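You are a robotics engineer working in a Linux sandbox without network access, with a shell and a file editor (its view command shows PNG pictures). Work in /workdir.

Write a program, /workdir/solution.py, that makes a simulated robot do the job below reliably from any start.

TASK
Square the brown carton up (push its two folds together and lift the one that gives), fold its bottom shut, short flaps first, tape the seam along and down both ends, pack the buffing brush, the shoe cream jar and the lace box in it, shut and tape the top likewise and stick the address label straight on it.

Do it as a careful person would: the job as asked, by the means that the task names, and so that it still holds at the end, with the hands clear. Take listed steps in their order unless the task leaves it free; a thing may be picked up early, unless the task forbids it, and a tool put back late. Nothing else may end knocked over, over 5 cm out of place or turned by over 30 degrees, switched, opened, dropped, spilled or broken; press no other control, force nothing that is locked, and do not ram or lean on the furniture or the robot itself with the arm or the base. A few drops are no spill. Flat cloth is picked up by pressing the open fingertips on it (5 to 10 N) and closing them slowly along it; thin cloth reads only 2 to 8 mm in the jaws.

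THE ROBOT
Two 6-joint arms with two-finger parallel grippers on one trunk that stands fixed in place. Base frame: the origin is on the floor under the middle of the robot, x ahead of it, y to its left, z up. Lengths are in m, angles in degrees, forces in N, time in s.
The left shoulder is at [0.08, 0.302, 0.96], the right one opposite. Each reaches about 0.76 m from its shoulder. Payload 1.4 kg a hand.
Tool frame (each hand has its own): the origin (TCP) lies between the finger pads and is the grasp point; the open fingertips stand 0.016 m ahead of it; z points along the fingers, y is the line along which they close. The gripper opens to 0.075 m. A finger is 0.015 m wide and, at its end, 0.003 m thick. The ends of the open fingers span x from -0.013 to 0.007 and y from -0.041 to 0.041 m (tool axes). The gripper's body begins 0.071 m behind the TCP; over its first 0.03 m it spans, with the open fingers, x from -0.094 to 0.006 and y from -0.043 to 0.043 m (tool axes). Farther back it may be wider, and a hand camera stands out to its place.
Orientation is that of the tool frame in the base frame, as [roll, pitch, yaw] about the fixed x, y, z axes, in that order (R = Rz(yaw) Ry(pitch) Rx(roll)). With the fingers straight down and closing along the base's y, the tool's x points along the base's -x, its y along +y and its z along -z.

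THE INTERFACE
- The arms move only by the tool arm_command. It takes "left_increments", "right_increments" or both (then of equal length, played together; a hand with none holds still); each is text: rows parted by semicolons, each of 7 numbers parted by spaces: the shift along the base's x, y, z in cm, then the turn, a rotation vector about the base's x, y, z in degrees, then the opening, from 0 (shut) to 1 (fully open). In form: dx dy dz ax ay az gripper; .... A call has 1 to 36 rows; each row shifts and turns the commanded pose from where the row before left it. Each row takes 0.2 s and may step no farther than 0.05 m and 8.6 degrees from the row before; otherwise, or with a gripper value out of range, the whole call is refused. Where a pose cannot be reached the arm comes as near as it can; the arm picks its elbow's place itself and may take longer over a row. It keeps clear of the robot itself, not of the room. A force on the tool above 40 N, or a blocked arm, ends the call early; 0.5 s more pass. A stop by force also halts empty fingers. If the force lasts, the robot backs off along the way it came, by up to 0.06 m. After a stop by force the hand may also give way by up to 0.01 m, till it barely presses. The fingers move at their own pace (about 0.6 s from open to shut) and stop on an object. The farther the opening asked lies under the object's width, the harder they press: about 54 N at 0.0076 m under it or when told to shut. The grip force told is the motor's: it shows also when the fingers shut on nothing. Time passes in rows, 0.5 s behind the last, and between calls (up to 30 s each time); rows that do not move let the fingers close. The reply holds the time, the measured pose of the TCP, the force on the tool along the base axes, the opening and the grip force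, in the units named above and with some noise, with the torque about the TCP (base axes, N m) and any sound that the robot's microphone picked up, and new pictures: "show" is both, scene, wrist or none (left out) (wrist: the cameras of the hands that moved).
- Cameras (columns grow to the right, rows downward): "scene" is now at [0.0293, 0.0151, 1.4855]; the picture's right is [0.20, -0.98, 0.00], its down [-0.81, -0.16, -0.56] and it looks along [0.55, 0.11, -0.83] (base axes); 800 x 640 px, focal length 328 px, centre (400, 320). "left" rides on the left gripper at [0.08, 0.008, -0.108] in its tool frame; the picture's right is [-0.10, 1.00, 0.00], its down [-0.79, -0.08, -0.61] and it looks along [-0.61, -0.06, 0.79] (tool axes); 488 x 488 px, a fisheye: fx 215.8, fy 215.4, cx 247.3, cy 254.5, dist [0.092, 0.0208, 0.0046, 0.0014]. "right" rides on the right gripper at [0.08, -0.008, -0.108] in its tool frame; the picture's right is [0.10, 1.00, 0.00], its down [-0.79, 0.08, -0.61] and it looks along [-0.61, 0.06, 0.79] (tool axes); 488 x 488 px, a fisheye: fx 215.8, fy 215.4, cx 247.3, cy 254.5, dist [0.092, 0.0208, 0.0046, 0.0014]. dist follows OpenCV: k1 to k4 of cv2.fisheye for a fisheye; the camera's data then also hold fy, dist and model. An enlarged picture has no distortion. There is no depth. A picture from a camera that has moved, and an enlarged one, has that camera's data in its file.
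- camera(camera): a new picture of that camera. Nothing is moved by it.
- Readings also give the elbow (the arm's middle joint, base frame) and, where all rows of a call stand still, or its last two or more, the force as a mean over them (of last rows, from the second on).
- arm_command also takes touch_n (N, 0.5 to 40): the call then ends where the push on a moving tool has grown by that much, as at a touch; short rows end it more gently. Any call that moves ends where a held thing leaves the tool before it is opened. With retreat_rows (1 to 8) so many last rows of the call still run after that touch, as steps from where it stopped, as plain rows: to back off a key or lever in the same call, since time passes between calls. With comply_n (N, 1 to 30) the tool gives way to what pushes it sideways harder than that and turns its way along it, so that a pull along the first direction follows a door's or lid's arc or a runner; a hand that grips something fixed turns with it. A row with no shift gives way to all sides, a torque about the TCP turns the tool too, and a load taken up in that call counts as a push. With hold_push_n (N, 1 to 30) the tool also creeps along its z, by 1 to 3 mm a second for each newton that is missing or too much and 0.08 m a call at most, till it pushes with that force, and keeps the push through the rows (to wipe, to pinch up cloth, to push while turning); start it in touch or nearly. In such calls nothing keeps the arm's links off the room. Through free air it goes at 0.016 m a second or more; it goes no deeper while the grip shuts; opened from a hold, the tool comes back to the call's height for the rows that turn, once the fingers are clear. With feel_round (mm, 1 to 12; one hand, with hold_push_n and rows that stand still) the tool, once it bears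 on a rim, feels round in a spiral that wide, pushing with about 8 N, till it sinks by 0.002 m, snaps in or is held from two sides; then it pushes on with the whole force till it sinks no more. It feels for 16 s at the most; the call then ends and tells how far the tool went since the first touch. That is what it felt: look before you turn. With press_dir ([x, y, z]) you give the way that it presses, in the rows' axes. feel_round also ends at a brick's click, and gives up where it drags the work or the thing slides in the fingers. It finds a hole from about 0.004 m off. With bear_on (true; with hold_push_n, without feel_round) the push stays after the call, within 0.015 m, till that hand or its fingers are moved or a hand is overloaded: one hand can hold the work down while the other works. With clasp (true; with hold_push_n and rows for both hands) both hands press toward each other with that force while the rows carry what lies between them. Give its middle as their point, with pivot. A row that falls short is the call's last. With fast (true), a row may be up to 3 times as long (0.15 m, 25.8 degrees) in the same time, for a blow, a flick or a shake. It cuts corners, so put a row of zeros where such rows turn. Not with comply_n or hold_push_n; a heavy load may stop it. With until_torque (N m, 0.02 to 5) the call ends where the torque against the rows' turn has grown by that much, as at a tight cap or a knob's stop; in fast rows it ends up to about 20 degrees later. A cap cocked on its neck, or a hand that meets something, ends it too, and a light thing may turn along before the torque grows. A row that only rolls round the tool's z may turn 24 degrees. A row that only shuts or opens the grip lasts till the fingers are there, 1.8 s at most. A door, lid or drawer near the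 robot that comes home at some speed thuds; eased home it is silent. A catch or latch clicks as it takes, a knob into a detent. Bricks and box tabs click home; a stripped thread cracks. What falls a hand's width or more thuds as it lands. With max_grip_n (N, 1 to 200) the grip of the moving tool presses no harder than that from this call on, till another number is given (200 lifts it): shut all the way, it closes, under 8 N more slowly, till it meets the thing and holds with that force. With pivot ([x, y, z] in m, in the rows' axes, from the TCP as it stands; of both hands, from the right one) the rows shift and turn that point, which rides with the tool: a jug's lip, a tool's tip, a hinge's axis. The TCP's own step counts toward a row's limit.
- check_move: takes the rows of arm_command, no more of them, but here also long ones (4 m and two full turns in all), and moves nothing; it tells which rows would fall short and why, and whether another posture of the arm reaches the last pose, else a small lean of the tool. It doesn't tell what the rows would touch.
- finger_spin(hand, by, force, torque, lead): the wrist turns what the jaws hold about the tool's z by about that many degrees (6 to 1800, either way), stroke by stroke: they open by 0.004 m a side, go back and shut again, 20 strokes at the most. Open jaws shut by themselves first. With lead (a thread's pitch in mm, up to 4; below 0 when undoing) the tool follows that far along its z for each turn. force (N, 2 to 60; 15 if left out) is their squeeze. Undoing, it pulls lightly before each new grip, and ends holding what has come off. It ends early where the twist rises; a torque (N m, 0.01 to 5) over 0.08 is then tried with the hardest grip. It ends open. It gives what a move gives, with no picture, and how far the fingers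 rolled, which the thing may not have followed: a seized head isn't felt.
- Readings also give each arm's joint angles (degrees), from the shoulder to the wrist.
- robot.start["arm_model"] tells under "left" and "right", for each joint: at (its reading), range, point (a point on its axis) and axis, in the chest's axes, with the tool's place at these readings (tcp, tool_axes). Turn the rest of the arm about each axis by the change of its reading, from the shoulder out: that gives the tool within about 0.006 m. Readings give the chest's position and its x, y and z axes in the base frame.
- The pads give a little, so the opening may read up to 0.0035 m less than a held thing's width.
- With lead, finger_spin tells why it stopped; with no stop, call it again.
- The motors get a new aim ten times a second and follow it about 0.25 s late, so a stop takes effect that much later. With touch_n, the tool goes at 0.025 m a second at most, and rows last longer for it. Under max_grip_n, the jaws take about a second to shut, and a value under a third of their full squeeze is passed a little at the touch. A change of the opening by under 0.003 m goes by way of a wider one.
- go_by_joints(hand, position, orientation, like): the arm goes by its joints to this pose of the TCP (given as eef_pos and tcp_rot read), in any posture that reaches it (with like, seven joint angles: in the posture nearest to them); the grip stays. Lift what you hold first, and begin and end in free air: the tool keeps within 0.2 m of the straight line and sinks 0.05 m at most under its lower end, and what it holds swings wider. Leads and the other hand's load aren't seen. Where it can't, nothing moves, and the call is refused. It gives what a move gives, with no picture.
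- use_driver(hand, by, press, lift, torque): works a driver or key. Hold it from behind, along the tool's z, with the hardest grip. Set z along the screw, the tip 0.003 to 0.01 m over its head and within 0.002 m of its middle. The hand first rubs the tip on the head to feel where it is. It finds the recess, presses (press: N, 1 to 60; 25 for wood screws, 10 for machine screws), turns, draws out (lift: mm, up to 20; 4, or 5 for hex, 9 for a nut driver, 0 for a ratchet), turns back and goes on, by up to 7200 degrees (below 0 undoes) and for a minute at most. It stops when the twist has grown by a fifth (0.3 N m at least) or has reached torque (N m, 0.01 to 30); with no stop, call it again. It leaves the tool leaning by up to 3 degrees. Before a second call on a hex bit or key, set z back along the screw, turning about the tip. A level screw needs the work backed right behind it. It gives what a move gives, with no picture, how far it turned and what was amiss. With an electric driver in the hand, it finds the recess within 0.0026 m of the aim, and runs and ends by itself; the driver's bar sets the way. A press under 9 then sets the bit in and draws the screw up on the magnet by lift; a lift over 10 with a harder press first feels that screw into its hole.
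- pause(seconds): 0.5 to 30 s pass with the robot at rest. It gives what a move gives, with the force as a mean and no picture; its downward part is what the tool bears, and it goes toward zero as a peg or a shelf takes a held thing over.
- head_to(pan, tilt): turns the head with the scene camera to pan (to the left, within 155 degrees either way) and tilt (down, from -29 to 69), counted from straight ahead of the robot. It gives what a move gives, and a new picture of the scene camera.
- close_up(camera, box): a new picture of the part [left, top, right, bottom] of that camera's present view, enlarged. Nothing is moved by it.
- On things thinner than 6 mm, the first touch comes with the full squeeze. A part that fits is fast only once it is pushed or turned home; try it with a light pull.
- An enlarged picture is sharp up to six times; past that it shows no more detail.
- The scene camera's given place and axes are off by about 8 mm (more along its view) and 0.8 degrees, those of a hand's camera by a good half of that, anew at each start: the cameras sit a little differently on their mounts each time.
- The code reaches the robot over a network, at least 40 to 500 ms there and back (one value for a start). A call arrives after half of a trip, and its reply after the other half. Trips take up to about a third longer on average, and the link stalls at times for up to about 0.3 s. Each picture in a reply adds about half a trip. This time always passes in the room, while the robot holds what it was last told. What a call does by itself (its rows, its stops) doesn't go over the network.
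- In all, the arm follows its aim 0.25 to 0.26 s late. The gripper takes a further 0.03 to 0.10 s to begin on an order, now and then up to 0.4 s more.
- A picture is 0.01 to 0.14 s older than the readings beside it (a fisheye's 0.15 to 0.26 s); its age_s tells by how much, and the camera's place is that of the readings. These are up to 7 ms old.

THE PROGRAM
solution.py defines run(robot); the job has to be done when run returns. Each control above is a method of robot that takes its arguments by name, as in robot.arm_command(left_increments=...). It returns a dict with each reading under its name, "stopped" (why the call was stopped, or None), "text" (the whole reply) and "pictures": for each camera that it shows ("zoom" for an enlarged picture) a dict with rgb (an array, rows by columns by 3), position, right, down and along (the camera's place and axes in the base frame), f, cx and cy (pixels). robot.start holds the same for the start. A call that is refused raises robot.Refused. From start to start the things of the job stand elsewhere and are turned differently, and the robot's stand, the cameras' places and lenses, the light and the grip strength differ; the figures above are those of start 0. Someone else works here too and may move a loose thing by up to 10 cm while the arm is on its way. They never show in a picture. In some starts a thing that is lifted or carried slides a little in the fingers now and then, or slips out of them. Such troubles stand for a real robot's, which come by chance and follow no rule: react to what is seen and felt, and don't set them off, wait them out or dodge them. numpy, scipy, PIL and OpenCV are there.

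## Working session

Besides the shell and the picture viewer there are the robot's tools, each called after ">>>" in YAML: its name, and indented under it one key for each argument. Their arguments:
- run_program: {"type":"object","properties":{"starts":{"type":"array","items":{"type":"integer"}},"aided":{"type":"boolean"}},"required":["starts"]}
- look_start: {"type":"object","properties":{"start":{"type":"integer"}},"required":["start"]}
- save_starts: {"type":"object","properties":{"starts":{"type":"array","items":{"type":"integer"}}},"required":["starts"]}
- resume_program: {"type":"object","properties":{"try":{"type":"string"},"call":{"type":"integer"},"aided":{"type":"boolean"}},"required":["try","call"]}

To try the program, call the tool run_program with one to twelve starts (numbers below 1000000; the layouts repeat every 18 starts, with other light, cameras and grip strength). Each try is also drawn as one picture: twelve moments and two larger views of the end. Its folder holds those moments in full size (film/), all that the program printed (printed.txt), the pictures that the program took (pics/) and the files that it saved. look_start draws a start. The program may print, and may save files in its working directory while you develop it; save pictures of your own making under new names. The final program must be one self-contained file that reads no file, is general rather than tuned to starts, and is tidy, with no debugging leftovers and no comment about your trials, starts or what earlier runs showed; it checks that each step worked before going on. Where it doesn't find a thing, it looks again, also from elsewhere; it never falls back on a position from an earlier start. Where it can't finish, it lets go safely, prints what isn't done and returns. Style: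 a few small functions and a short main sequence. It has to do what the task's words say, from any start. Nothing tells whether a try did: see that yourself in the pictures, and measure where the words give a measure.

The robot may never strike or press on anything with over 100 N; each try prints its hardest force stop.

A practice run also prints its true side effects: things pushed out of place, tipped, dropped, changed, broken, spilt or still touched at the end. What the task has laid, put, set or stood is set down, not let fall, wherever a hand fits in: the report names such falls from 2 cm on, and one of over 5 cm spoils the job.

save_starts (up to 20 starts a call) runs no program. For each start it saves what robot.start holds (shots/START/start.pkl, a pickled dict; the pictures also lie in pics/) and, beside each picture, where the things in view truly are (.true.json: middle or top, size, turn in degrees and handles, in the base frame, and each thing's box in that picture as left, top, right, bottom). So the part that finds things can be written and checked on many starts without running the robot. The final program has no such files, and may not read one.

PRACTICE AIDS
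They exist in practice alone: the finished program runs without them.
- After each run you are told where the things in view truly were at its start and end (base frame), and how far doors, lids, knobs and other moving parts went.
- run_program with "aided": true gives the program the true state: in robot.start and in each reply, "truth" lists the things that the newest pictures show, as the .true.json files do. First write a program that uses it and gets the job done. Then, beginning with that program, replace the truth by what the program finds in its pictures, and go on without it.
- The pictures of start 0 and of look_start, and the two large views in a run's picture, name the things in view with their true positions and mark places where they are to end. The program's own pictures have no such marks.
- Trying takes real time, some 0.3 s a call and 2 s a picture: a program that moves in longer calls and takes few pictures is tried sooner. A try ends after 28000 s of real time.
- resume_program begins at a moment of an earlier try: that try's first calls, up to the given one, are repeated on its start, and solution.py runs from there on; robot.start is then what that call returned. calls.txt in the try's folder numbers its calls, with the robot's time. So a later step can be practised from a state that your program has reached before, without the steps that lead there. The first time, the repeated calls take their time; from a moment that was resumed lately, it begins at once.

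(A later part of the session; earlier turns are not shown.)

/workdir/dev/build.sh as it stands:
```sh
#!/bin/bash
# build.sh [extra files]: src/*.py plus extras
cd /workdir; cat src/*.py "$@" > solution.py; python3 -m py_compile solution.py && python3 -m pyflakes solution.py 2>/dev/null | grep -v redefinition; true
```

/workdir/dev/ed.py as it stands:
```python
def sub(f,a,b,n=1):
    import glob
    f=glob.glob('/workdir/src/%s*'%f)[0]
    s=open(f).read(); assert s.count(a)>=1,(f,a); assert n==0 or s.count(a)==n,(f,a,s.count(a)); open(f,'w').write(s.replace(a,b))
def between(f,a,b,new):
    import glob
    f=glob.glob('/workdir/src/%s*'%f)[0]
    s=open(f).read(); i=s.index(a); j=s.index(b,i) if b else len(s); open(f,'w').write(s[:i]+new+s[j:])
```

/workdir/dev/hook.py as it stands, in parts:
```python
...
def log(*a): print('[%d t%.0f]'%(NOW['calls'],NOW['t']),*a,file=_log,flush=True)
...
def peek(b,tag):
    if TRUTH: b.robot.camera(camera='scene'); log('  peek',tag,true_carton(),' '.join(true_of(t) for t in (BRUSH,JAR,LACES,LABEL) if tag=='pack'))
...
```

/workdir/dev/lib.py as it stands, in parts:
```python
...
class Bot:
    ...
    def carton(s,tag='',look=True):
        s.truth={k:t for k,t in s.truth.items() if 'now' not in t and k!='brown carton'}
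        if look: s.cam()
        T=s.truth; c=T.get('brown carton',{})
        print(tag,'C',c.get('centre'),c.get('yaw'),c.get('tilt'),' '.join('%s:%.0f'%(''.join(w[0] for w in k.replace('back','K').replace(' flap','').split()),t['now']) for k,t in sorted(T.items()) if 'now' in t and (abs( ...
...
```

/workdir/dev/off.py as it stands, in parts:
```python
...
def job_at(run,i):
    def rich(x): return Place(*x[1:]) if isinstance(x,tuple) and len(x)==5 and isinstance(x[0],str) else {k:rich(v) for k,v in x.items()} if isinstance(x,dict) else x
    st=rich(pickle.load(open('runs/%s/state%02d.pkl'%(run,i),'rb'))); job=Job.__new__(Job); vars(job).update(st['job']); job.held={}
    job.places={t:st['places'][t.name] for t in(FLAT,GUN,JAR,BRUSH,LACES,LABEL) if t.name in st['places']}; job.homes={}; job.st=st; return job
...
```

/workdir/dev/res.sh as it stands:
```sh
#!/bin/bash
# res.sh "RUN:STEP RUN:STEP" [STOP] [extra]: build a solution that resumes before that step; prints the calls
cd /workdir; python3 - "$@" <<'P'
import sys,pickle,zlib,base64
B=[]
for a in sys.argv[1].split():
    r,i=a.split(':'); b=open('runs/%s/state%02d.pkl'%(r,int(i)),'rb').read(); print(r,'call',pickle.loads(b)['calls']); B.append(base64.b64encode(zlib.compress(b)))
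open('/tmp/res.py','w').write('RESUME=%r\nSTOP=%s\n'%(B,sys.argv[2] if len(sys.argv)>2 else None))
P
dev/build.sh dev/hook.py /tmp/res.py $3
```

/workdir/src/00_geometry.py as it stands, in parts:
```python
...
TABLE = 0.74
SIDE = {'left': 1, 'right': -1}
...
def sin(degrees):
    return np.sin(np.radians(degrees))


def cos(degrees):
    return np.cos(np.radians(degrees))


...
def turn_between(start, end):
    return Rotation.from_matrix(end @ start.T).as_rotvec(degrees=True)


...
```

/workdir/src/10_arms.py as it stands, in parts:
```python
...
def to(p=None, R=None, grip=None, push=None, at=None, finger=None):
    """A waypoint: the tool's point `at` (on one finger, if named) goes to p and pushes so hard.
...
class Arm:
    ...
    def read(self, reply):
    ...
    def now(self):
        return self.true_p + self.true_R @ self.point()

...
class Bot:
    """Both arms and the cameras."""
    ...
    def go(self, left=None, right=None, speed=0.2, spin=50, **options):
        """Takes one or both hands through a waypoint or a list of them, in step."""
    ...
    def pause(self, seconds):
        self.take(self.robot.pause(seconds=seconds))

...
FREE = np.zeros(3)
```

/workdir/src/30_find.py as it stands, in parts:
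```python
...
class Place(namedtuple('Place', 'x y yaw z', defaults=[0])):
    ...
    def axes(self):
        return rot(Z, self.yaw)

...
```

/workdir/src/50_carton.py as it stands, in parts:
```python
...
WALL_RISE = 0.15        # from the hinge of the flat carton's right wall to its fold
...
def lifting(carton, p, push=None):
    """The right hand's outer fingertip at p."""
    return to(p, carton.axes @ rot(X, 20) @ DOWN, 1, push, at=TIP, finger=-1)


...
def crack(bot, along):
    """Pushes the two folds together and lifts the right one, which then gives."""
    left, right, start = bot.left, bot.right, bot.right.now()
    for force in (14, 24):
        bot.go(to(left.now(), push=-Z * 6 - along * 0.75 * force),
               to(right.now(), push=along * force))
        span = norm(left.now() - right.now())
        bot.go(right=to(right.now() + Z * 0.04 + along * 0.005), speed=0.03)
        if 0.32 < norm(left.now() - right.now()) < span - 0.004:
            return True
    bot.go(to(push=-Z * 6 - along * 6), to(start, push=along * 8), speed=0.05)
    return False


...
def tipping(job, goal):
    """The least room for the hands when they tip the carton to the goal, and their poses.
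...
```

```bash
cd /workdir && cat > /tmp/x1.py <<'E'
_tog=Bot.together
def _t(b,pose,*steps,**k):
    if len(steps)==10:
        for st in steps:
            _tog(b,pose,st,**k); peek(b,'t%.2f'%st[0]); log('     rot lag',[turn_between(a.true_R,a.R).round() for a in b.arms.values()],[a.read_q.round() for a in b.arms.values()])
    else: _tog(b,pose,*steps,**k)
Bot.together=_t
E
dev/res.sh "080_start12:6 080_start14:6" 7 /tmp/x1.py; python3 - <<'E'
exec(open('/workdir/dev/off.py').read())
for r in (0,1,5,6,7,9,10,12,13,14):
    job=job_at('080_start%d'%r,6); spot=job.turning_spot
    e,pose,goal=max((tipping(job, spot._replace(y=spot.y - aside, yaw=yaw)) for aside, yaw in product((0, 0.012), (0, -5))), key=lambda t: min(t[0], 6))
    print(r,'%.1f'%tipping(job,spot)[0],'%.1f'%e,np.round(job.carton,3),np.round(goal,3),{h:(round(v[0]),v[1]) for h,v in pose.__closure__[0].cell_contents.items()},[job.st['arms'][h]['error'][:6].round(1) for h in SIDE])
E
```

```text
080_start12 call 192
080_start14 call 226
0 5.6 5.6 [ 0.392 -0.021  1.75   0.   ] [ 0.392 -0.045  0.     0.   ] {'left': (9, (35, 55)), 'right': (6, (25, 55))} [array([ 0.5,  0.9, -0.2, -1. ,  1.3, -1.3]), array([ 0.4,  0.7,  0.3,  0.5,  1.3, -1.6])]
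1 4.8 5.5 [0.359 0.026 4.25  0.   ] [ 0.36  -0.045 -5.     0.   ] {'left': (5, (35, 55)), 'right': (7, (35, 55))} [array([-0. ,  0.8, -0.3,  0.1,  0.5, -0.4]), array([-0.2,  0.5,  0.5, -1. , -2.2, -2.5])]
5 5.2 5.6 [ 0.442 -0.036  1.75   0.   ] [ 0.44  -0.057 -5.     0.   ] {'left': (6, (25, 55)), 'right': (11, (20, 55))} [array([-0.1,  0.6,  0. , -2.6, -1. ,  1.5]), array([ 0. ,  0.8, -0.6, -2. ,  0.5, -0.6])]
6 6.9 6.9 [ 0.408 -0.037  3.25   0.   ] [ 0.392 -0.045  0.     0.   ] {'left': (7, (35, 55)), 'right': (8, (20, 55))} [array([-0.2,  0.8,  0.3,  1.8, -1.4,  0.2]), array([-0.1,  0.9, -0.2, -1.6, -0.8,  3.1])]
7 4.8 7.3 [ 0.38  -0.014  1.25   0.   ] [ 0.36  -0.045 -5.     0.   ] {'left': (7, (35, 55)), 'right': (12, (30, 55))} [array([ 0. , -0.2,  0.2, -0.4, -0.2,  1.7]), array([ 0.4,  0.4, -0. , -3.5,  1.3,  2.3])]
9 6.2 6.2 [ 0.364 -0.027  3.25   0.   ] [ 0.36  -0.045  0.     0.   ] {'left': (6, (40, 55)), 'right': (8, (25, 55))} [array([ 0.2,  0.6,  0.2, -0.1,  0. , -1.9]), array([-0.1,  0.5,  0.4,  4.9, -0.3, -1.7])]
10 5.3 5.3 [ 0.356 -0.027  3.75   0.   ] [ 0.36  -0.045  0.     0.   ] {'left': (5, (45, 55)), 'right': (8, (25, 55))} [array([ 0. ,  1.2, -0.1,  2.7, -0.4,  1.1]), array([ 0.2,  0.7,  0.8,  0.1,  1. , -0.7])]
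12 3.4 3.8 [ 0.358 -0.041  3.75   0.   ] [ 0.36  -0.057 -5.     0.   ] {'left': (4, (40, 55)), 'right': (13, (25, 55))} [array([0.3, 0.7, 0.2, 0.9, 1. , 2. ]), array([ 0. ,  0.6,  0.3,  1.6,  0.3, -1.3])]
13 5.7 6.2 [ 0.368 -0.055 -0.25   0.   ] [ 0.36  -0.045 -5.     0.   ] {'left': (6, (35, 55)), 'right': (12, (30, 55))} [array([0.2, 0.9, 0.1, 2.1, 0.4, 0.4]), array([ 0.3,  0.7,  0.2,  3.7, -0.1, -2.9])]
14 3.9 3.9 [ 0.405 -0.03   7.25   0.   ] [ 0.396 -0.045  0.     0.   ] {'left': (4, (35, 45)), 'right': (10, (20, 55))} [array([-0.1,  0.8, -0.3,  3.2,  1.2, -6.3]), array([-0.1,  0.5, -0.1, -2.1, -0.9,  1.6])]
```

>>> resume_program:
  try: "080_start12"
  call: 192
  aided: true

```text
start 12: the program ran to its end; ended at 369 s after 33 calls; force stops 0; side effects: none; picture: runs/081_start12/film.png
truly, at the start (base frame, m): brown carton middle [0.387, 0.06, 0.742], turned -90.0 degrees; buffing brush middle [0.393, 0.254, 0.757], turned 100.0 degrees; brown carton inside top [0.342, 0.06, 0.818], turned -90.0 degrees; shoe cream jar middle [0.425, -0.432, 0.76], turned 83.0 degrees; lace box middle [0.283, 0.348, 0.752], turned 100.0 degrees; address label middle [0.482, 0.285, 0.815], turned -90.0 degrees; brown carton back bottom flap middle [0.298, -0.09, 0.751], turned to 0.0 degrees (shut 90.0, open 0.0); label feeder middle [0.508, 0.285, 0.777], turned -90.0 degrees; brown carton back wall middle [0.387, -0.09, 0.751], turned to 178.0 degrees (shut 90.0, open 0.0); brown carton front bottom flap middle [0.298, 0.06, 0.742], turned to 0.0 degrees (shut 90.0, open 0.0); brown carton left bottom flap middle [0.302, 0.095, 0.748], turned to 0.0 degrees (shut 90.0, open 0.0); brown carton left wall middle [0.387, 0.095, 0.748],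 turned to 2.0 degrees (shut 90.0, open 0.0); brown carton back top flap middle [0.476, -0.09, 0.751], turned to 0.0 degrees (shut 90.0, open 0.0); brown carton left top flap middle [0.472, 0.095, 0.748], turned to 0.0 degrees (shut 90.0, open 0.0); brown carton front top flap middle [0.476, 0.06, 0.742], turned to 0.0 degrees (shut 90.0, open 0.0); red tape gun middle [0.411, -0.301, 0.769], turned 10.0 degrees
truly, at the end (base frame, m): brown carton middle [0.286, -0.047, 0.866], turned -98.0 degrees; buffing brush middle [0.371, 0.463, 0.757], turned 158.0 degrees; brown carton inside top [0.362, -0.058, 0.911], turned -98.0 degrees; shoe cream jar middle [0.385, -0.438, 0.761], turned 82.0 degrees; lace box middle [0.283, 0.348, 0.752], turned 100.0 degrees; address label middle [0.482, 0.285, 0.815], turned -90.0 degrees; brown carton right bottom flap middle [0.346, -0.167, 0.951], turned to 0.1 degrees (shut 90.0, open 0.0); brown carton right wall middle [0.346, -0.167, 0.866], turned to 90.7 degrees (shut 90.0, open 0.0); brown carton right top flap middle [0.346, -0.167, 0.782], turned to -0.0 degrees (shut 90.0, open 0.0); brown carton front bottom flap middle [0.286, -0.047, 0.955], turned to 0.1 degrees (shut 90.0, open 0.0); label feeder middle [0.508, 0.285, 0.777], turned -90.0 degrees; brown carton left bottom flap middle [0.378, 0.054, 0.951], turned to 0.0 degrees (shut 90.0, open 0.0); brown carton back bottom flap middle [0.438, -0.067, 0.955], turned to 0.0 degrees (shut 90.0, open 0.0); brown carton left wall middle [0.378, 0.054, 0.866], turned to 90.7 degrees (shut 90.0, open 0.0); brown carton back wall middle [0.438, -0.067, 0.866], turned to 89.3 degrees (shut 90.0, open 0.0); red tape gun middle [0.488, -0.485, 0.769], turned -105.0 degrees
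truly, parts that move: brown carton back bottom flap turns from 90 (shut) to 0 (open) degrees: 0 at the start, 0 to 0 on the way, 0 at the end; brown carton back wall turns from 90 (shut) to 0 (open) degrees: 178 at the start, 45 to 178 on the way, 89.3 at the end; brown carton front bottom flap turns from 90 (shut) to 0 (open) degrees: 0 at the start, 0 to 0.1 on the way, 0.1 at the end; brown carton left bottom flap turns from 90 (shut) to 0 (open) degrees: 0 at the start, 0 to 0 on the way, 0 at the end; brown carton left wall turns from 90 (shut) to 0 (open) degrees: 2 at the start, 2 to 135 on the way, 90.7 at the end; brown carton back top flap turns from 90 (shut) to 0 (open) degrees: 0 at the start, 0 to 0.2 on the way, 0.2 at the end; brown carton left top flap turns from 90 (shut) to 0 (open) degrees: 0 at the start, 0 to 1.3 on the way, 1.2 at the end; brown carton front top flap turns from 90 (shut) to 0 (open) degrees: 0 at the start, 0 to 1.6 on the way, 1.6 at the end
DONE
```

```bash
cd /workdir && cut -c1-230 runs/081_start12/log.txt | grep -v "_t:" | head -60
```

```text
[193 t331] == 6 stand it bottom up real 366
[194 t331]   carton (358 -41 4) [-9.] 0.96 0.014 spill 0.01 true (358 -31 4) z742 tilt 0 Kw:100 lw:80 rw:80
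[195 t336]       . tip_over:1356 l 347 122 857 lag 1 -0 2 g68 | r 366 -203 862 lag 3 -1 -3 g68
[195 t336]   !! limit left [ 10.  47. 160. -88.  45. 104.] 349 97 818
[197 t338]       . tip_over:1358 l 346 98 816 lag 3 -1 2 g68 | r 368 -180 818 lag -0 -0 0 g68
[200 t342]   peek t0.00 true (358 -38 10) z757 tilt 1 Kw:95 lw:85 rw:85 
[200 t342]      rot lag [array([-1., -2.,  0.]), array([1., 1., 2.])] [array([ 16.,  41., 161., -84.,  50., 107.]), array([ -9.,  42., 155., -74.,  26.,  82.])]
[202 t343]   peek t0.11 true (348 -41 9) z778 tilt 9 Kw:95 lw:85 rw:85 
[202 t343]      rot lag [array([-1., -1.,  1.]), array([2., 2., 2.])] [array([ 15.,  26., 159., -59.,  46., 109.]), array([ -9.,  27., 153., -47.,  27.,  79.])]
[204 t345]   peek t0.22 true (335 -44 7) z798 tilt 19 Kw:95 lw:85 rw:85 
[204 t345]      rot lag [array([-1., -1.,  1.]), array([2., 2., 1.])] [array([ 14.,  17., 153., -35.,  43., 110.]), array([ -9.,  17., 149., -22.,  29.,  78.])]
[206 t346]   peek t0.33 true (323 -46 5) z817 tilt 29 Kw:94 lw:86 rw:86 
[206 t346]      rot lag [array([-1., -1.,  1.]), array([3., 2., 1.])] [array([ 14.,  13., 146., -15.,  40., 111.]), array([ -9.,  13., 145.,  -3.,  32.,  78.])]
[208 t348]   peek t0.44 true (314 -47 4) z834 tilt 39 Kw:93 lw:87 rw:87 
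[208 t348]      rot lag [array([-0., -0.,  1.]), array([3., 2., 1.])] [array([ 13.,  13., 138.,   2.,  37., 110.]), array([ -9.,  12., 139.,  12.,  34.,  79.])]
[210 t350]   peek t0.56 true (304 -47 2) z849 tilt 48 Kw:93 lw:87 rw:87 
[210 t350]      rot lag [array([0., 0., 1.]), array([3., 2., 0.])] [array([ 12.,  16., 130.,  18.,  34., 109.]), array([ -9.,  13., 134.,  25.,  35.,  80.])]
[212 t351]   peek t0.67 true (296 -48 -1) z861 tilt 60 Kw:92 lw:88 rw:88 
[212 t351]      rot lag [array([1., 1., 1.]), array([ 4.,  1., -0.])] [array([ 12.,  21., 121.,  32.,  32., 107.]), array([ -9.,  16., 129.,  37.,  37.,  82.])]
[214 t353]   peek t0.78 true (291 -48 -5) z870 tilt 69 Kw:90 lw:90 rw:90 
[214 t353]      rot lag [array([1., 1., 0.]), array([ 4.,  1., -1.])] [array([ 12.,  27., 112.,  45.,  30., 106.]), array([ -9.,  19., 125.,  45.,  38.,  83.])]
[216 t354]   peek t0.89 true (288 -47 -7) z876 tilt 79 Kw:90 lw:90 rw:90 
[216 t354]      rot lag [array([ 1.,  2., -0.]), array([ 3.,  1., -1.])] [array([ 11.,  35., 104.,  57.,  29., 104.]), array([-10.,  25., 121.,  52.,  39.,  85.])]
[218 t356]   peek t1.00 true (362 -59 -9) z877 tilt 89 Kw:90 lw:90 rw:90 
[218 t356]      rot lag [array([ 1.,  2., -1.]), array([ 2.,  1., -2.])] [array([ 11.,  43.,  96.,  69.,  28., 101.]), array([-10.,  31., 118.,  59.,  39.,  86.])]
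[221 t365]       . tip_over:1366 l 315 333 954 lag -4 -1 3 g68 | r 319 -326 952 lag -5 0 4 g68
[223 t365] FAILED ('the carton does not look as it should',) [('run', 1968), ('carry_out', 1854), ('tip_over', 1367), ('see_tipped', 1339), ('see_carton', 894)]
[224 t365]   carton (364 -57 -8) [ 0. -0.  2. -1.] 0.95 0.016 spill 0.01 true (362 -58 -8) z866 tilt 90 Kw:89 lw:91 rw:91
[225 t365] DONE true (362 -58 -8) z866 tilt 90 Kw:89 lw:91 rw:91 true (482 285 -90) z815 tilt 0 real 436
```

```bash
cd /workdir && cat > /tmp/x1.py <<'E'
_tog=Bot.together
def _t(b,pose,*steps,**k):
    if len(steps)==10:
        for part in (steps[:4],steps[4:7],steps[7:]):
            _tog(b,pose,*part,**k); peek(b,'t%.2f'%part[-1][0]); log('     rot lag',[turn_between(a.true_R,a.R).round() for a in b.arms.values()],[a.read_q.round() for a in b.arms.values()])
    else: _tog(b,pose,*steps,**k)
Bot.together=_t
E
dev/res.sh "080_start12:6 080_start14:6" 7 /tmp/x1.py; sed -n '196,200p' runs/080_start12/calls.txt | cut -c1-3000
```

```text
080_start12 call 192
080_start14 call 226
196 338.1 s arm_command
197 340.5 s arm_command
198 345.1 s arm_command
199 345.3 s camera
200 347.0 s arm_command
```

>>> resume_program:
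  try: "080_start12"
  call: 192
  aided: true

```text
start 12: the program ran to its end; ended at 361 s after 19 calls; force stops 0; side effects: none; picture: runs/082_start12/film.png
truly, at the start (base frame, m): brown carton middle [0.387, 0.06, 0.742], turned -90.0 degrees; buffing brush middle [0.393, 0.254, 0.757], turned 100.0 degrees; brown carton inside top [0.342, 0.06, 0.818], turned -90.0 degrees; shoe cream jar middle [0.425, -0.432, 0.76], turned 83.0 degrees; lace box middle [0.283, 0.348, 0.752], turned 100.0 degrees; address label middle [0.482, 0.285, 0.815], turned -90.0 degrees; brown carton back bottom flap middle [0.298, -0.09, 0.751], turned to 0.0 degrees (shut 90.0, open 0.0); label feeder middle [0.508, 0.285, 0.777], turned -90.0 degrees; brown carton back wall middle [0.387, -0.09, 0.751], turned to 178.0 degrees (shut 90.0, open 0.0); brown carton front bottom flap middle [0.298, 0.06, 0.742], turned to 0.0 degrees (shut 90.0, open 0.0); brown carton left bottom flap middle [0.302, 0.095, 0.748], turned to 0.0 degrees (shut 90.0, open 0.0); brown carton left wall middle [0.387, 0.095, 0.748], turned to 2.0 degrees (shut 90.0, open 0.0); brown carton back top flap middle [0.476, -0.09, 0.751], turned to 0.0 degrees (shut 90.0, open 0.0); brown carton left top flap middle [0.472, 0.095, 0.748], turned to 0.0 degrees (shut 90.0, open 0.0); brown carton front top flap middle [0.476, 0.06, 0.742], turned to 0.0 degrees (shut 90.0, open 0.0); red tape gun middle [0.411, -0.301, 0.769], turned 10.0 degrees
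truly, at the end (base frame, m): brown carton middle [0.285, -0.047, 0.866], turned -98.0 degrees; buffing brush middle [0.371, 0.463, 0.757], turned 158.0 degrees; brown carton inside top [0.361, -0.058, 0.911], turned -98.0 degrees; shoe cream jar middle [0.385, -0.438, 0.761], turned 82.0 degrees; lace box middle [0.283, 0.348, 0.752], turned 100.0 degrees; address label middle [0.482, 0.285, 0.815], turned -90.0 degrees; brown carton right bottom flap middle [0.345, -0.167, 0.951], turned to 0.1 degrees (shut 90.0, open 0.0); brown carton right wall middle [0.345, -0.167, 0.866], turned to 91.3 degrees (shut 90.0, open 0.0); brown carton right top flap middle [0.345, -0.167, 0.782], turned to -0.0 degrees (shut 90.0, open 0.0); brown carton front bottom flap middle [0.285, -0.047, 0.955], turned to 0.1 degrees (shut 90.0, open 0.0); label feeder middle [0.508, 0.285, 0.777], turned -90.0 degrees; brown carton left bottom flap middle [0.378, 0.054, 0.951], turned to 0.0 degrees (shut 90.0, open 0.0); brown carton back bottom flap middle [0.438, -0.066, 0.955], turned to 0.0 degrees (shut 90.0, open 0.0); brown carton left wall middle [0.378, 0.054, 0.866], turned to 91.3 degrees (shut 90.0, open 0.0); brown carton back wall middle [0.438, -0.066, 0.866], turned to 88.7 degrees (shut 90.0, open 0.0); red tape gun middle [0.488, -0.485, 0.769], turned -105.0 degrees
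truly, parts that move: brown carton back bottom flap turns from 90 (shut) to 0 (open) degrees: 0 at the start, 0 to 0 on the way, 0 at the end; brown carton back wall turns from 90 (shut) to 0 (open) degrees: 178 at the start, 86.5 to 178 on the way, 88.7 at the end; brown carton front bottom flap turns from 90 (shut) to 0 (open) degrees: 0 at the start, 0 to 0.1 on the way, 0.1 at the end; brown carton left bottom flap turns from 90 (shut) to 0 (open) degrees: 0 at the start, 0 to 0 on the way, 0 at the end; brown carton left wall turns from 90 (shut) to 0 (open) degrees: 2 at the start, 2 to 93.5 on the way, 91.3 at the end; brown carton back top flap turns from 90 (shut) to 0 (open) degrees: 0 at the start, 0 to 0.2 on the way, 0.2 at the end; brown carton left top flap turns from 90 (shut) to 0 (open) degrees: 0 at the start, 0 to 1.2 on the way, 1.2 at the end; brown carton front top flap turns from 90 (shut) to 0 (open) degrees: 0 at the start, 0 to 1.7 on the way, 1.7 at the end
DONE
```

```bash
cd /workdir && cut -c1-230 runs/082_start12/log.txt | head -60
```

```text
[193 t331] == 6 stand it bottom up real 3
[194 t331]   carton (358 -41 4) [-9.] 0.96 0.015 spill 0.01 true (358 -31 4) z742 tilt 0 Kw:100 lw:80 rw:80
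[195 t337]       . tip_over:1356 l 346 122 856 lag 2 0 2 g68 | r 366 -204 862 lag 3 -1 -3 g68
[195 t337]   !! limit left [ 10.  47. 160. -88.  45. 104.] 349 97 818
[196 t338]       . _t:1980 l 351 97 819 lag -2 -0 -0 g68 | r 366 -181 823 lag 2 1 -4 g68
[197 t339]       . tip_over:1358 l 348 98 818 lag 1 -1 0 g68 | r 367 -180 819 lag 0 -0 -0 g68
[198 t341]       . _t:1980 l 350 76 811 lag 1 -4 7 g68 | r 367 -159 818 lag -2 4 1 g68
[199 t343]       . _t:1979 l 350 68 881 lag 7 -1 9 g68 | r 368 -167 883 lag -7 7 7 g68
[200 t343]   peek t0.33 true (322 -46 5) z817 tilt 29 Kw:94 lw:86 rw:86 
[200 t343]      rot lag [array([-1., -2.,  1.]), array([3., 2., 1.])] [array([ 13.,  13., 146., -14.,  40., 111.]), array([ -9.,  12., 145.,  -3.,  32.,  78.])]
[201 t346]       . _t:1979 l 362 63 906 lag 2 -1 1 g68 | r 357 -172 895 lag -2 7 12 g68
[202 t346]   peek t0.67 true (295 -49 -2) z861 tilt 59 Kw:90 lw:90 rw:90 
[202 t346]      rot lag [array([-0.,  0.,  0.]), array([ 4.,  2., -1.])] [array([ 12.,  21., 121.,  32.,  33., 108.]), array([ -9.,  15., 129.,  37.,  37.,  80.])]
[203 t348]       . _t:1979 l 373 58 887 lag -4 -2 -2 g68 | r 347 -175 872 lag 3 5 13 g68
[204 t348]   peek t1.00 true (362 -59 -8) z876 tilt 89 Kw:90 lw:90 rw:90 
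[204 t348]      rot lag [array([ 1.,  1., -0.]), array([ 2.,  2., -2.])] [array([ 11.,  44.,  95.,  70.,  28., 100.]), array([-10.,  31., 117.,  59.,  39.,  86.])]
[205 t350]       . _t:1980 l 379 62 868 lag -10 -5 -4 g68 | r 347 -170 870 lag 4 0 -6 g68
[206 t353]       . _t:1980 l 373 90 903 lag -0 1 4 g68 | r 347 -204 903 lag 0 -1 4 g68
[207 t357]       . tip_over:1366 l 314 332 955 lag -3 0 3 g68 | r 319 -327 954 lag -5 2 3 g68
[209 t357] FAILED ('the carton does not look as it should',) [('run', 1968), ('carry_out', 1854), ('tip_over', 1367), ('see_tipped', 1339), ('see_carton', 894)]
[210 t357]   carton (363 -57 -8) [ 1. -2.  2. -1.] 0.95 0.018 spill 0.01 true (361 -58 -8) z866 tilt 90 Kw:89 lw:91 rw:91
[211 t357] DONE true (361 -58 -8) z866 tilt 90 Kw:89 lw:91 rw:91 true (482 285 -90) z815 tilt 0 real 54
```

```bash
cd /workdir && dev/res.sh "080_start12:6 080_start14:6" 7
```

```text
080_start12 call 192
080_start14 call 226
```

>>> resume_program:
  try: "080_start12"
  call: 192
  aided: true

```text
start 12: the program ran to its end; ended at 358 s after 15 calls; force stops 0; side effects: none; picture: runs/083_start12/film.png
truly, at the start (base frame, m): brown carton middle [0.387, 0.06, 0.742], turned -90.0 degrees; buffing brush middle [0.393, 0.254, 0.757], turned 100.0 degrees; brown carton inside top [0.342, 0.06, 0.818], turned -90.0 degrees; shoe cream jar middle [0.425, -0.432, 0.76], turned 83.0 degrees; lace box middle [0.283, 0.348, 0.752], turned 100.0 degrees; address label middle [0.482, 0.285, 0.815], turned -90.0 degrees; brown carton back bottom flap middle [0.298, -0.09, 0.751], turned to 0.0 degrees (shut 90.0, open 0.0); label feeder middle [0.508, 0.285, 0.777], turned -90.0 degrees; brown carton back wall middle [0.387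, -0.09, 0.751], turned to 178.0 degrees (shut 90.0, open 0.0); brown carton front bottom flap middle [0.298, 0.06, 0.742], turned to 0.0 degrees (shut 90.0, open 0.0); brown carton left bottom flap middle [0.302, 0.095, 0.748], turned to 0.0 degrees (shut 90.0, open 0.0); brown carton left wall middle [0.387, 0.095, 0.748], turned to 2.0 degrees (shut 90.0, open 0.0); brown carton back top flap middle [0.476, -0.09, 0.751], turned to 0.0 degrees (shut 90.0, open 0.0); brown carton left top flap middle [0.472, 0.095, 0.748], turned to 0.0 degrees (shut 90.0, open 0.0); brown carton front top flap middle [0.476, 0.06, 0.742], turned to 0.0 degrees (shut 90.0, open 0.0); red tape gun middle [0.411, -0.301, 0.769], turned 10.0 degrees
truly, at the end (base frame, m): brown carton middle [0.287, -0.049, 0.866], turned -99.0 degrees; buffing brush middle [0.371, 0.463, 0.757], turned 158.0 degrees; brown carton inside top [0.363, -0.06, 0.911], turned -99.0 degrees; shoe cream jar middle [0.385, -0.438, 0.761], turned 82.0 degrees; lace box middle [0.283, 0.348, 0.752], turned 100.0 degrees; address label middle [0.482, 0.285, 0.815], turned -90.0 degrees; brown carton right bottom flap middle [0.346, -0.169, 0.951], turned to 0.1 degrees (shut 90.0, open 0.0); brown carton right wall middle [0.346, -0.169, 0.866], turned to 91.6 degrees (shut 90.0, open 0.0); brown carton right top flap middle [0.346, -0.169, 0.782], turned to -0.0 degrees (shut 90.0, open 0.0); label feeder middle [0.508, 0.285, 0.777], turned -90.0 degrees; brown carton front bottom flap middle [0.287, -0.049, 0.955], turned to 0.1 degrees (shut 90.0, open 0.0); brown carton left bottom flap middle [0.38, 0.052, 0.951], turned to 0.0 degrees (shut 90.0, open 0.0); brown carton back bottom flap middle [0.439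, -0.068, 0.955], turned to 0.0 degrees (shut 90.0, open 0.0); brown carton left wall middle [0.38, 0.052, 0.866], turned to 91.6 degrees (shut 90.0, open 0.0); brown carton back wall middle [0.439, -0.068, 0.866], turned to 88.4 degrees (shut 90.0, open 0.0); red tape gun middle [0.488, -0.485, 0.769], turned -105.0 degrees
truly, parts that move: brown carton back bottom flap turns from 90 (shut) to 0 (open) degrees: 0 at the start, 0 to 0 on the way, 0 at the end; brown carton back wall turns from 90 (shut) to 0 (open) degrees: 178 at the start, 86.1 to 178 on the way, 88.4 at the end; brown carton front bottom flap turns from 90 (shut) to 0 (open) degrees: 0 at the start, 0 to 0.1 on the way, 0.1 at the end; brown carton left bottom flap turns from 90 (shut) to 0 (open) degrees: 0 at the start, 0 to 0 on the way, 0 at the end; brown carton left wall turns from 90 (shut) to 0 (open) degrees: 2 at the start, 2 to 93.9 on the way, 91.6 at the end; brown carton back top flap turns from 90 (shut) to 0 (open) degrees: 0 at the start, 0 to 0.3 on the way, 0.3 at the end; brown carton left top flap turns from 90 (shut) to 0 (open) degrees: 0 at the start, 0 to 1.2 on the way, 1.2 at the end; brown carton front top flap turns from 90 (shut) to 0 (open) degrees: 0 at the start, 0 to 1.6 on the way, 1.6 at the end
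DONE
```

```bash
cd /workdir && cut -c1-230 runs/083_start12/log.txt | head -16
```

```text
[193 t331] == 6 stand it bottom up real 3
[194 t331]   carton (358 -41 4) [-9.] 0.96 0.015 spill 0.01 true (358 -31 4) z742 tilt 0 Kw:100 lw:80 rw:80
[195 t336]       . tip_over:1356 l 346 122 856 lag 2 0 2 g68 | r 366 -203 862 lag 3 -1 -3 g68
[195 t336]   !! limit left [ 10.  47. 160. -88.  45. 104.] 349 97 818
[196 t338]       . tip_over:1357 l 351 97 818 lag -1 -0 1 g68 | r 365 -181 823 lag 2 1 -5 g68
[197 t339]       . tip_over:1358 l 346 98 814 lag 4 -1 4 g68 | r 369 -180 818 lag -2 0 1 g68
[198 t341]       . tip_over:1359 l 350 76 810 lag 1 -4 9 g68 | r 367 -160 817 lag -1 5 2 g68
[199 t346]       . tip_over:1363 l 376 58 886 lag -6 -2 -1 g68 | r 345 -175 872 lag 5 5 13 g68
[200 t346]   peek turned true (363 -61 -9) z874 tilt 89 Kw:89 lw:91 rw:91 
[201 t348]       . tip_over:1364 l 380 61 868 lag -10 -5 -4 g68 | r 346 -171 869 lag 4 1 -5 g68
[202 t350]       . tip_over:1365 l 374 91 900 lag -1 0 7 g68 | r 349 -204 901 lag -2 -1 6 g68
[203 t355]       . tip_over:1366 l 317 331 953 lag -6 1 4 g68 | r 321 -327 954 lag -7 1 2 g68
[205 t355] FAILED ('the carton does not look as it should',) [('run', 1968), ('carry_out', 1854), ('tip_over', 1367), ('see_tipped', 1339), ('see_carton', 894)]
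[206 t355]   carton (364 -57 -8) [ 0. -2.  1.  0.] 0.95 0.019 spill 0.01 true (363 -61 -9) z866 tilt 90 Kw:88 lw:92 rw:92
[207 t355] DONE true (363 -61 -9) z866 tilt 90 Kw:88 lw:92 rw:92 true (482 285 -90) z815 tilt 0 real 47
```

```bash
cd /workdir && cat > /tmp/x1.py <<'E'
def swing(bot, carton):
    left, right, along = bot.left, bot.right, carton.axes[:, 1]
    start = np.degrees(np.arcsin(min((right.now()[2] - TABLE - 0.0045) / WALL_RISE, 1)))
    def out(angle):
        return sin(angle) * Z - cos(angle) * along
    def arc(angle):
        inwards = np.interp(angle, (27, 40, 55, 70, 90), (14, 8, 6, 4, 2))
        return lifting(carton, hinge + WALL_RISE * out(angle), 3 * out(angle + 90) - inwards * out(angle))
    hinge = right.now() - WALL_RISE * out(start)
    bot.go(to(push=-Z * 6 - along * 8), arc(start), speed=0.05)
    bot.go(to(push=-Z * 6 - along * 4), [arc(angle) for angle in np.linspace(start, 90, 7)[1:]], speed=0.06)
    peek(bot,'up')
    bot.go(right=to(right.p - Z * 0.024, push=along * 1.5 - Z * 4), speed=0.04)
    bot.go([to(left.now() + along * 0.02 + Z * 0.06, push=FREE), to(left.now() + along * 0.1 + Z * 0.19)], speed=0.1)
    top = right.now(); peek(bot,'top')
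    for hold,deep in ((0,145),(10,145),(20,145),(0,158)):
        beyond = [to(top + WALL_RISE * (out(angle) - Z) - along * back, push=-Z * 3) for angle, back in (
            (105, 0), (120, 0), (130, 0.025), (deep, 0.06), (130, 0.06), (115, 0.06), (100, 0.06))]
        bot.go(right=beyond[:4] if deep==145 and not hold else beyond[3], speed=0.06); peek(bot,'max')
        if hold: bot.pause(hold); peek(bot,'held')
        bot.go(right=beyond[4:], speed=0.06); peek(bot,'back')
        p=right.p
        bot.go(right=to(right.p + Z * 0.02, push=FREE), speed=0.06); peek(bot,'free')
        bot.go(right=to(p+along*0.02,push=-Z*3),speed=0.06)
    bot.go(right=to(right.p + Z * 0.05 - along * 0.03, push=FREE), speed=0.06)
    bot.go(right=to(right.p - along * 0.1))
E
dev/res.sh "080_start12:5 080_start14:5" 6 /tmp/x1.py
```

```text
080_start12 call 160
080_start14 call 177
```

>>> resume_program:
  try: "080_start12"
  call: 160
  aided: true

```text
start 12: the program ran to its end; ended at 433 s after 87 calls; force stops 0; side effects: none; picture: runs/084_start12/film.png
truly, at the start (base frame, m): brown carton middle [0.387, 0.06, 0.742], turned -90.0 degrees; buffing brush middle [0.393, 0.254, 0.757], turned 100.0 degrees; brown carton inside top [0.342, 0.06, 0.818], turned -90.0 degrees; shoe cream jar middle [0.425, -0.432, 0.76], turned 83.0 degrees; lace box middle [0.283, 0.348, 0.752], turned 100.0 degrees; address label middle [0.482, 0.285, 0.815], turned -90.0 degrees; brown carton back bottom flap middle [0.298, -0.09, 0.751], turned to 0.0 degrees (shut 90.0, open 0.0); label feeder middle [0.508, 0.285, 0.777], turned -90.0 degrees; brown carton back wall middle [0.387, -0.09, 0.751], turned to 178.0 degrees (shut 90.0, open 0.0); brown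 carton front bottom flap middle [0.298, 0.06, 0.742], turned to 0.0 degrees (shut 90.0, open 0.0); brown carton left bottom flap middle [0.302, 0.095, 0.748], turned to 0.0 degrees (shut 90.0, open 0.0); brown carton left wall middle [0.387, 0.095, 0.748], turned to 2.0 degrees (shut 90.0, open 0.0); brown carton back top flap middle [0.476, -0.09, 0.751], turned to 0.0 degrees (shut 90.0, open 0.0); brown carton left top flap middle [0.472, 0.095, 0.748], turned to 0.0 degrees (shut 90.0, open 0.0); brown carton front top flap middle [0.476, 0.06, 0.742], turned to 0.0 degrees (shut 90.0, open 0.0); red tape gun middle [0.411, -0.301, 0.769], turned 10.0 degrees
truly, at the end (base frame, m): brown carton middle [0.334, -0.025, 0.742], turned -92.0 degrees; buffing brush middle [0.371, 0.463, 0.757], turned 158.0 degrees; brown carton inside top [0.289, -0.024, 0.818], turned -92.0 degrees; shoe cream jar middle [0.385, -0.438, 0.761], turned 82.0 degrees; lace box middle [0.283, 0.348, 0.752], turned 100.0 degrees; address label middle [0.482, 0.285, 0.815], turned -90.0 degrees; brown carton right wall middle [0.331, -0.133, 0.819], turned to 92.7 degrees (shut 90.0, open 0.0); brown carton right bottom flap middle [0.246, -0.131, 0.818], turned to 0.1 degrees (shut 90.0, open 0.0); brown carton right top flap middle [0.416, -0.136, 0.818], turned to 0.0 degrees (shut 90.0, open 0.0); label feeder middle [0.508, 0.285, 0.777], turned -90.0 degrees; brown carton left wall middle [0.337, 0.09, 0.819], turned to 92.7 degrees (shut 90.0, open 0.0); brown carton left bottom flap middle [0.252, 0.093, 0.819], turned to -0.0 degrees (shut 90.0, open 0.0); brown carton left top flap middle [0.422, 0.087, 0.819], turned to 1.1 degrees (shut 90.0, open 0.0); brown carton back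 wall middle [0.334, -0.018, 0.895], turned to 87.3 degrees (shut 90.0, open 0.0); red tape gun middle [0.488, -0.485, 0.769], turned -105.0 degrees; brown carton back bottom flap middle [0.245, -0.015, 0.895], turned to 0.1 degrees (shut 90.0, open 0.0)
truly, parts that move: brown carton back bottom flap turns from 90 (shut) to 0 (open) degrees: 0 at the start, 0 to 0.1 on the way, 0.1 at the end; brown carton back wall turns from 90 (shut) to 0 (open) degrees: 178 at the start, 45 to 178 on the way, 87.3 at the end; brown carton front bottom flap turns from 90 (shut) to 0 (open) degrees: 0 at the start, 0 to 0.1 on the way, 0.1 at the end; brown carton left bottom flap turns from 90 (shut) to 0 (open) degrees: 0 at the start, 0 to 0 on the way, -0 at the end; brown carton left wall turns from 90 (shut) to 0 (open) degrees: 2 at the start, 2 to 135 on the way, 92.7 at the end; brown carton back top flap turns from 90 (shut) to 0 (open) degrees: 0 at the start, 0 to 0.1 on the way, 0.1 at the end; brown carton left top flap turns from 90 (shut) to 0 (open) degrees: 0 at the start, 0 to 1.5 on the way, 1.1 at the end; brown carton front top flap turns from 90 (shut) to 0 (open) degrees: 0 at the start, 0 to 0.7 on the way, 0.6 at the end
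Trouble: stopped in row 10 (right hand): the arm was blocked (hand on something outside); the commanded pose is now the measured one.
DONE
```

```bash
cd /workdir && grep -A80 "peek crack" runs/084_start12/log.txt | cut -c1-150
```

```text
(no output)
```

```bash
cd /workdir && grep -v "drag_flat\|locate" runs/084_start12/log.txt | cut -c1-150
```

```text
[161 t274] == 5 square the carton up real 278
[162 t276]       . square_up:1296 l 307 332 967 lag 1 0 7 g68 | r 312 -324 967 lag -1 -2 5 g48
[173 t294]       . take_folds:1233 l 343 130 835 lag 5 -2 5 g0 | r 355 -267 807 lag 1 1 3 g75
[174 t295]       . take_folds:1235 l 342 129 762 lag 5 -2 3 g0 | r 354 -267 758 lag 2 0 2 g75
[175 t296]       . take_folds:1236 l 344 129 762 lag 3 -1 3 g0 | r 354 -267 759 lag 2 1 1 g75
[176 t298]       . take_folds:1237 l 345 128 740 lag 3 -0 -5 g0 | r 353 -267 739 lag 3 1 -11 g75
[177 t300]       . take_folds:1240 l 344 127 741 lag 0 0 -1 g0 | r 353 -267 745 lag 3 0 5 g75
[178 t300]       . take_folds:1242 r 357 -267 750 lag -1 1 0 g75
[179 t302]       . take_folds:1242 r 357 -267 750 lag -1 0 -0 g75
[180 t302]       . take_folds:1242 r 357 -267 750 lag -1 0 -0 g75
[181 t305]       . take_folds:1243 r 355 -238 748 lag 0 22 2 g75
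[182 t307]       . crack:1255 l 344 129 740 lag 0 -2 2 g0 | r 352 -246 747 lag 3 8 1 g75
[183 t309]       . crack:1258 r 354 -239 790 lag -2 -2 -3 g75
[184 t311]       . crack:1255 l 345 134 737 lag -0 -4 3 g0 | r 355 -234 805 lag -1 -5 -15 g75 off 94/25
[185 t313]       . crack:1258 r 345 -129 885 lag 10 -101 -40 g75
[186 t317]   >> ['stopped in row 10 (right hand): the arm was blocked (hand on something outside); the commanded pose is now the measured one']
[186 t317] FAILED ('stopped in row 10 (right hand): the arm was blocked (hand on something outside); the commanded pose is now the measured one',) [('
[186 t317]  l 345 108 741 lag 0 0 0 | r 340 -90 885 lag 0 0 0
[187 t317] true (354 -22 -3) z742 tilt 0 Kw:73 lw:107 rw:107
[188 t318]       . back_off:1815 r 340 -86 930 lag 1 -3 -4 g74
[189 t320]       . back_off:1816 r 349 -128 943 lag -3 3 20 g75
[190 t321]       . back_off:1815 l 343 107 763 lag -1 11 -8 g30
[191 t322]       . back_off:1816 l 340 137 808 lag 1 2 -0 g30
[192 t326]       . retire:1829 r 314 -329 972 lag -3 4 0 g75
[193 t329]       . retire:1829 l 314 336 976 lag -5 -4 -3 g30
[194 t330]       . square_up:1296 l 307 333 978 lag 1 -1 -5 g30 | r 310 -326 976 lag 1 0 -4 g75
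[195 t330]   carton (362 -78 1) [-37.] 0.95 0.026 spill 0.00 true (362 -33 1) z742 tilt 0 Kw:130 lw:50 rw:50
[196 t334]       . take_folds:1233 l 350 94 847 lag -1 -2 -7 g0 | r 355 -251 927 lag -1 3 -6 g75
[197 t335]       . take_folds:1235 l 350 93 774 lag 0 -1 -9 g0 | r 356 -251 876 lag -2 2 -5 g75
[198 t336]       . take_folds:1236 l 348 94 763 lag 2 -2 2 g0 | r 353 -249 872 lag 1 1 -0 g75
[199 t337]       . take_folds:1237 l 344 93 740 lag 5 -1 -5 g0 | r 351 -249 852 lag 3 1 -0 g75
[200 t339]       . take_folds:1240 l 344 92 742 lag 1 1 -2 g0 | r 350 -249 852 lag 5 0 -0 g75
[201 t340]       . take_folds:1242 r 352 -249 851 lag 2 0 0 g75
[202 t340]       . take_folds:1242 r 355 -248 852 lag -1 -1 0 g75
[203 t342]       . take_folds:1242 r 355 -249 852 lag -0 0 -0 g75
[204 t344]       . take_folds:1243 r 356 -203 852 lag -2 4 -0 g75
[205 t345]       . swing:1984 l 344 92 740 lag 1 2 -0 g0 | r 355 -183 853 lag 1 -20 -1 g75
[206 t348]       . swing:1985 l 343 91 741 lag 1 2 -1 g0 | r 350 -116 898 lag 5 18 -4 g75
[207 t348]   peek up true (359 -35 -1) z762 tilt 9 Kw:86 lw:94 rw:94 
[208 t350]       . swing:1987 r 346 -109 868 lag 8 11 2 g75
[209 t354]       . swing:1988 l 343 191 930 lag -1 1 2 g0
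[210 t354]   peek top true (361 -17 -2) z742 tilt 0 Kw:75 lw:105 rw:105 
[211 t357]       . swing:1993 r 350 -33 825 lag 1 0 -22 g75
[212 t357]   peek max true (359 -5 -2) z742 tilt 0 Kw:45 lw:135 rw:135 
[213 t361]       . swing:1995 r 345 -123 864 lag 7 -7 1 g75
[214 t361]   peek back true (354 -26 -1) z742 tilt 0 Kw:74 lw:106 rw:106 
[215 t362]       . swing:1997 r 350 -127 882 lag 2 -3 2 g75
[216 t362]   peek free true (355 -26 -1) z742 tilt 0 Kw:86 lw:94 rw:94 
[217 t364]       . swing:1998 r 353 -107 867 lag -1 -3 -2 g75
[218 t367]       . swing:1993 r 355 -33 825 lag -4 1 -22 g75
[219 t367]   peek max true (356 -6 -1) z742 tilt 0 Kw:45 lw:135 rw:135 
[221 t378]   peek held true (357 -5 -1) z742 tilt 0 Kw:45 lw:135 rw:135 
[222 t381]       . swing:1995 r 346 -122 863 lag 6 -8 2 g75
[223 t381]   peek back true (347 -29 -1) z742 tilt 0 Kw:72 lw:108 rw:108 
[224 t383]       . swing:1997 r 350 -127 884 lag 2 -3 1 g75
[225 t383]   peek free true (347 -29 -1) z742 tilt 0 Kw:84 lw:96 rw:96 
[226 t385]       . swing:1998 r 353 -108 867 lag -1 -2 -2 g75
[227 t387]       . swing:1993 r 354 -34 825 lag -3 1 -22 g75
[228 t387]   peek max true (349 -7 -1) z742 tilt 0 Kw:45 lw:135 rw:135 
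[230 t408]   peek held true (349 -5 -1) z742 tilt 0 Kw:45 lw:135 rw:135 
[231 t412]       . swing:1995 r 347 -124 864 lag 6 -6 1 g75
[232 t412]   peek back true (340 -29 -1) z742 tilt 0 Kw:72 lw:108 rw:108 
[233 t413]       . swing:1997 r 350 -127 884 lag 3 -3 1 g75
[234 t413]   peek free true (340 -29 -1) z742 tilt 0 Kw:84 lw:96 rw:96 
[235 t415]       . swing:1998 r 351 -109 867 lag 0 -1 -2 g75
[236 t418]       . swing:1993 r 356 -18 823 lag -6 2 -50 g75
[237 t418]   peek max true (346 9 -2) z742 tilt 0 Kw:45 lw:135 rw:135 
[238 t422]       . swing:1995 r 346 -124 864 lag 6 -5 0 g75
[239 t422]   peek back true (334 -25 -2) z742 tilt 0 Kw:73 lw:107 rw:107 
[240 t424]       . swing:1997 r 351 -127 885 lag 2 -2 -0 g75
[241 t424]   peek free true (334 -25 -2) z742 tilt 0 Kw:86 lw:94 rw:94 
[242 t425]       . swing:1998 r 353 -108 868 lag -1 -2 -3 g75
[243 t427]       . swing:1999 r 352 -139 913 lag 1 -0 2 g75
[244 t428]       . swing:2000 r 352 -240 913 lag 1 0 1 g75
[245 t431]       . square_up:1305 l 315 333 957 lag -4 -1 0 g0 | r 310 -364 957 lag -1 1 -1 g75
[246 t431]   carton (334 -24 -2) [6.] 0.96 0.014 spill 0.00 true (334 -25 -2) z742 tilt 0 Kw:87 lw:93 rw:93
[247 t431] DONE true (334 -25 -2) z742 tilt 0 Kw:87 lw:93 rw:93 true (482 285 -90) z815 tilt 0 real 503
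```

```bash
cd /workdir && python3 - <<'E'
exec(open('/workdir/dev/ed.py').read())
sub('50',"bot.go(right=to(right.now() + Z * 0.04 + along * 0.005), speed=0.03)","bot.go(right=to(right.now() + Z * 0.055 + along * 0.008), speed=0.03)")
E
sed -i 's/for hold,deep in ((0,145),(10,145),(20,145),(0,158)):/for i,(hold,deep) in enumerate(((8,145),(0,145))):/; s/beyond\[:4\] if deep==145 and not hold else/beyond[:4] if not i else/' /tmp/x1.py; dev/res.sh "080_start12:5 080_start14:5" 6 /tmp/x1.py
```

```text
080_start12 call 160
080_start14 call 177
```

>>> resume_program:
  try: "080_start12"
  call: 160
  aided: true

```text
start 12: the program ran to its end; ended at 357 s after 51 calls; force stops 0; side effects: none; picture: runs/085_start12/film.png
truly, at the start (base frame, m): brown carton middle [0.387, 0.06, 0.742], turned -90.0 degrees; buffing brush middle [0.393, 0.254, 0.757], turned 100.0 degrees; brown carton inside top [0.342, 0.06, 0.818], turned -90.0 degrees; shoe cream jar middle [0.425, -0.432, 0.76], turned 83.0 degrees; lace box middle [0.283, 0.348, 0.752], turned 100.0 degrees; address label middle [0.482, 0.285, 0.815], turned -90.0 degrees; brown carton back bottom flap middle [0.298, -0.09, 0.751], turned to 0.0 degrees (shut 90.0, open 0.0); label feeder middle [0.508, 0.285, 0.777], turned -90.0 degrees; brown carton back wall middle [0.387, -0.09, 0.751], turned to 178.0 degrees (shut 90.0, open 0.0); brown carton front bottom flap middle [0.298, 0.06, 0.742], turned to 0.0 degrees (shut 90.0, open 0.0); brown carton left bottom flap middle [0.302, 0.095, 0.748], turned to 0.0 degrees (shut 90.0, open 0.0); brown carton left wall middle [0.387, 0.095, 0.748], turned to 2.0 degrees (shut 90.0, open 0.0); brown carton back top flap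 middle [0.476, -0.09, 0.751], turned to 0.0 degrees (shut 90.0, open 0.0); brown carton left top flap middle [0.472, 0.095, 0.748], turned to 0.0 degrees (shut 90.0, open 0.0); brown carton front top flap middle [0.476, 0.06, 0.742], turned to 0.0 degrees (shut 90.0, open 0.0); red tape gun middle [0.411, -0.301, 0.769], turned 10.0 degrees
truly, at the end (base frame, m): brown carton middle [0.36, -0.083, 0.742], turned -87.0 degrees; buffing brush middle [0.371, 0.463, 0.757], turned 158.0 degrees; shoe cream jar middle [0.385, -0.438, 0.761], turned 82.0 degrees; lace box middle [0.283, 0.348, 0.752], turned 100.0 degrees; address label middle [0.482, 0.285, 0.815], turned -90.0 degrees; brown carton right bottom flap middle [0.28, -0.195, 0.819], turned to 0.1 degrees (shut 90.0, open 0.0); brown carton right wall middle [0.365, -0.191, 0.819], turned to 92.4 degrees (shut 90.0, open 0.0); brown carton right top flap middle [0.449, -0.188, 0.819], turned to -0.0 degrees (shut 90.0, open 0.0); brown carton back bottom flap middle [0.271, -0.08, 0.895], turned to 0.0 degrees (shut 90.0, open 0.0); brown carton back wall middle [0.359, -0.076, 0.895], turned to 87.6 degrees (shut 90.0, open 0.0); label feeder middle [0.508, 0.285, 0.777], turned -90.0 degrees; brown carton back top flap middle [0.448, -0.072, 0.895], turned to 0.0 degrees (shut 90.0, open 0.0); red tape gun middle [0.488, -0.485, 0.769], turned -105.0 degrees; brown carton front bottom flap middle [0.271, -0.087, 0.742], turned to 0.1 degrees (shut 90.0, open 0.0); brown carton left wall middle [0.354, 0.032, 0.819], turned to 92.4 degrees (shut 90.0, open 0.0); brown carton left bottom flap middle [0.27, 0.028, 0.819], turned to -0.0 degrees (shut 90.0, open 0.0)
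truly, parts that move: brown carton back bottom flap turns from 90 (shut) to 0 (open) degrees: 0 at the start, 0 to 0 on the way, 0 at the end; brown carton back wall turns from 90 (shut) to 0 (open) degrees: 178 at the start, 45 to 178 on the way, 87.6 at the end; brown carton front bottom flap turns from 90 (shut) to 0 (open) degrees: 0 at the start, 0 to 0.1 on the way, 0.1 at the end; brown carton left bottom flap turns from 90 (shut) to 0 (open) degrees: 0 at the start, 0 to 0 on the way, -0 at the end; brown carton left wall turns from 90 (shut) to 0 (open) degrees: 2 at the start, 2 to 135 on the way, 92.4 at the end; brown carton back top flap turns from 90 (shut) to 0 (open) degrees: 0 at the start, 0 to 0 on the way, 0 at the end; brown carton left top flap turns from 90 (shut) to 0 (open) degrees: 0 at the start, 0 to 1.9 on the way, 1.3 at the end; brown carton front top flap turns from 90 (shut) to 0 (open) degrees: 0 at the start, 0 to 0.4 on the way, 0.3 at the end
DONE
```

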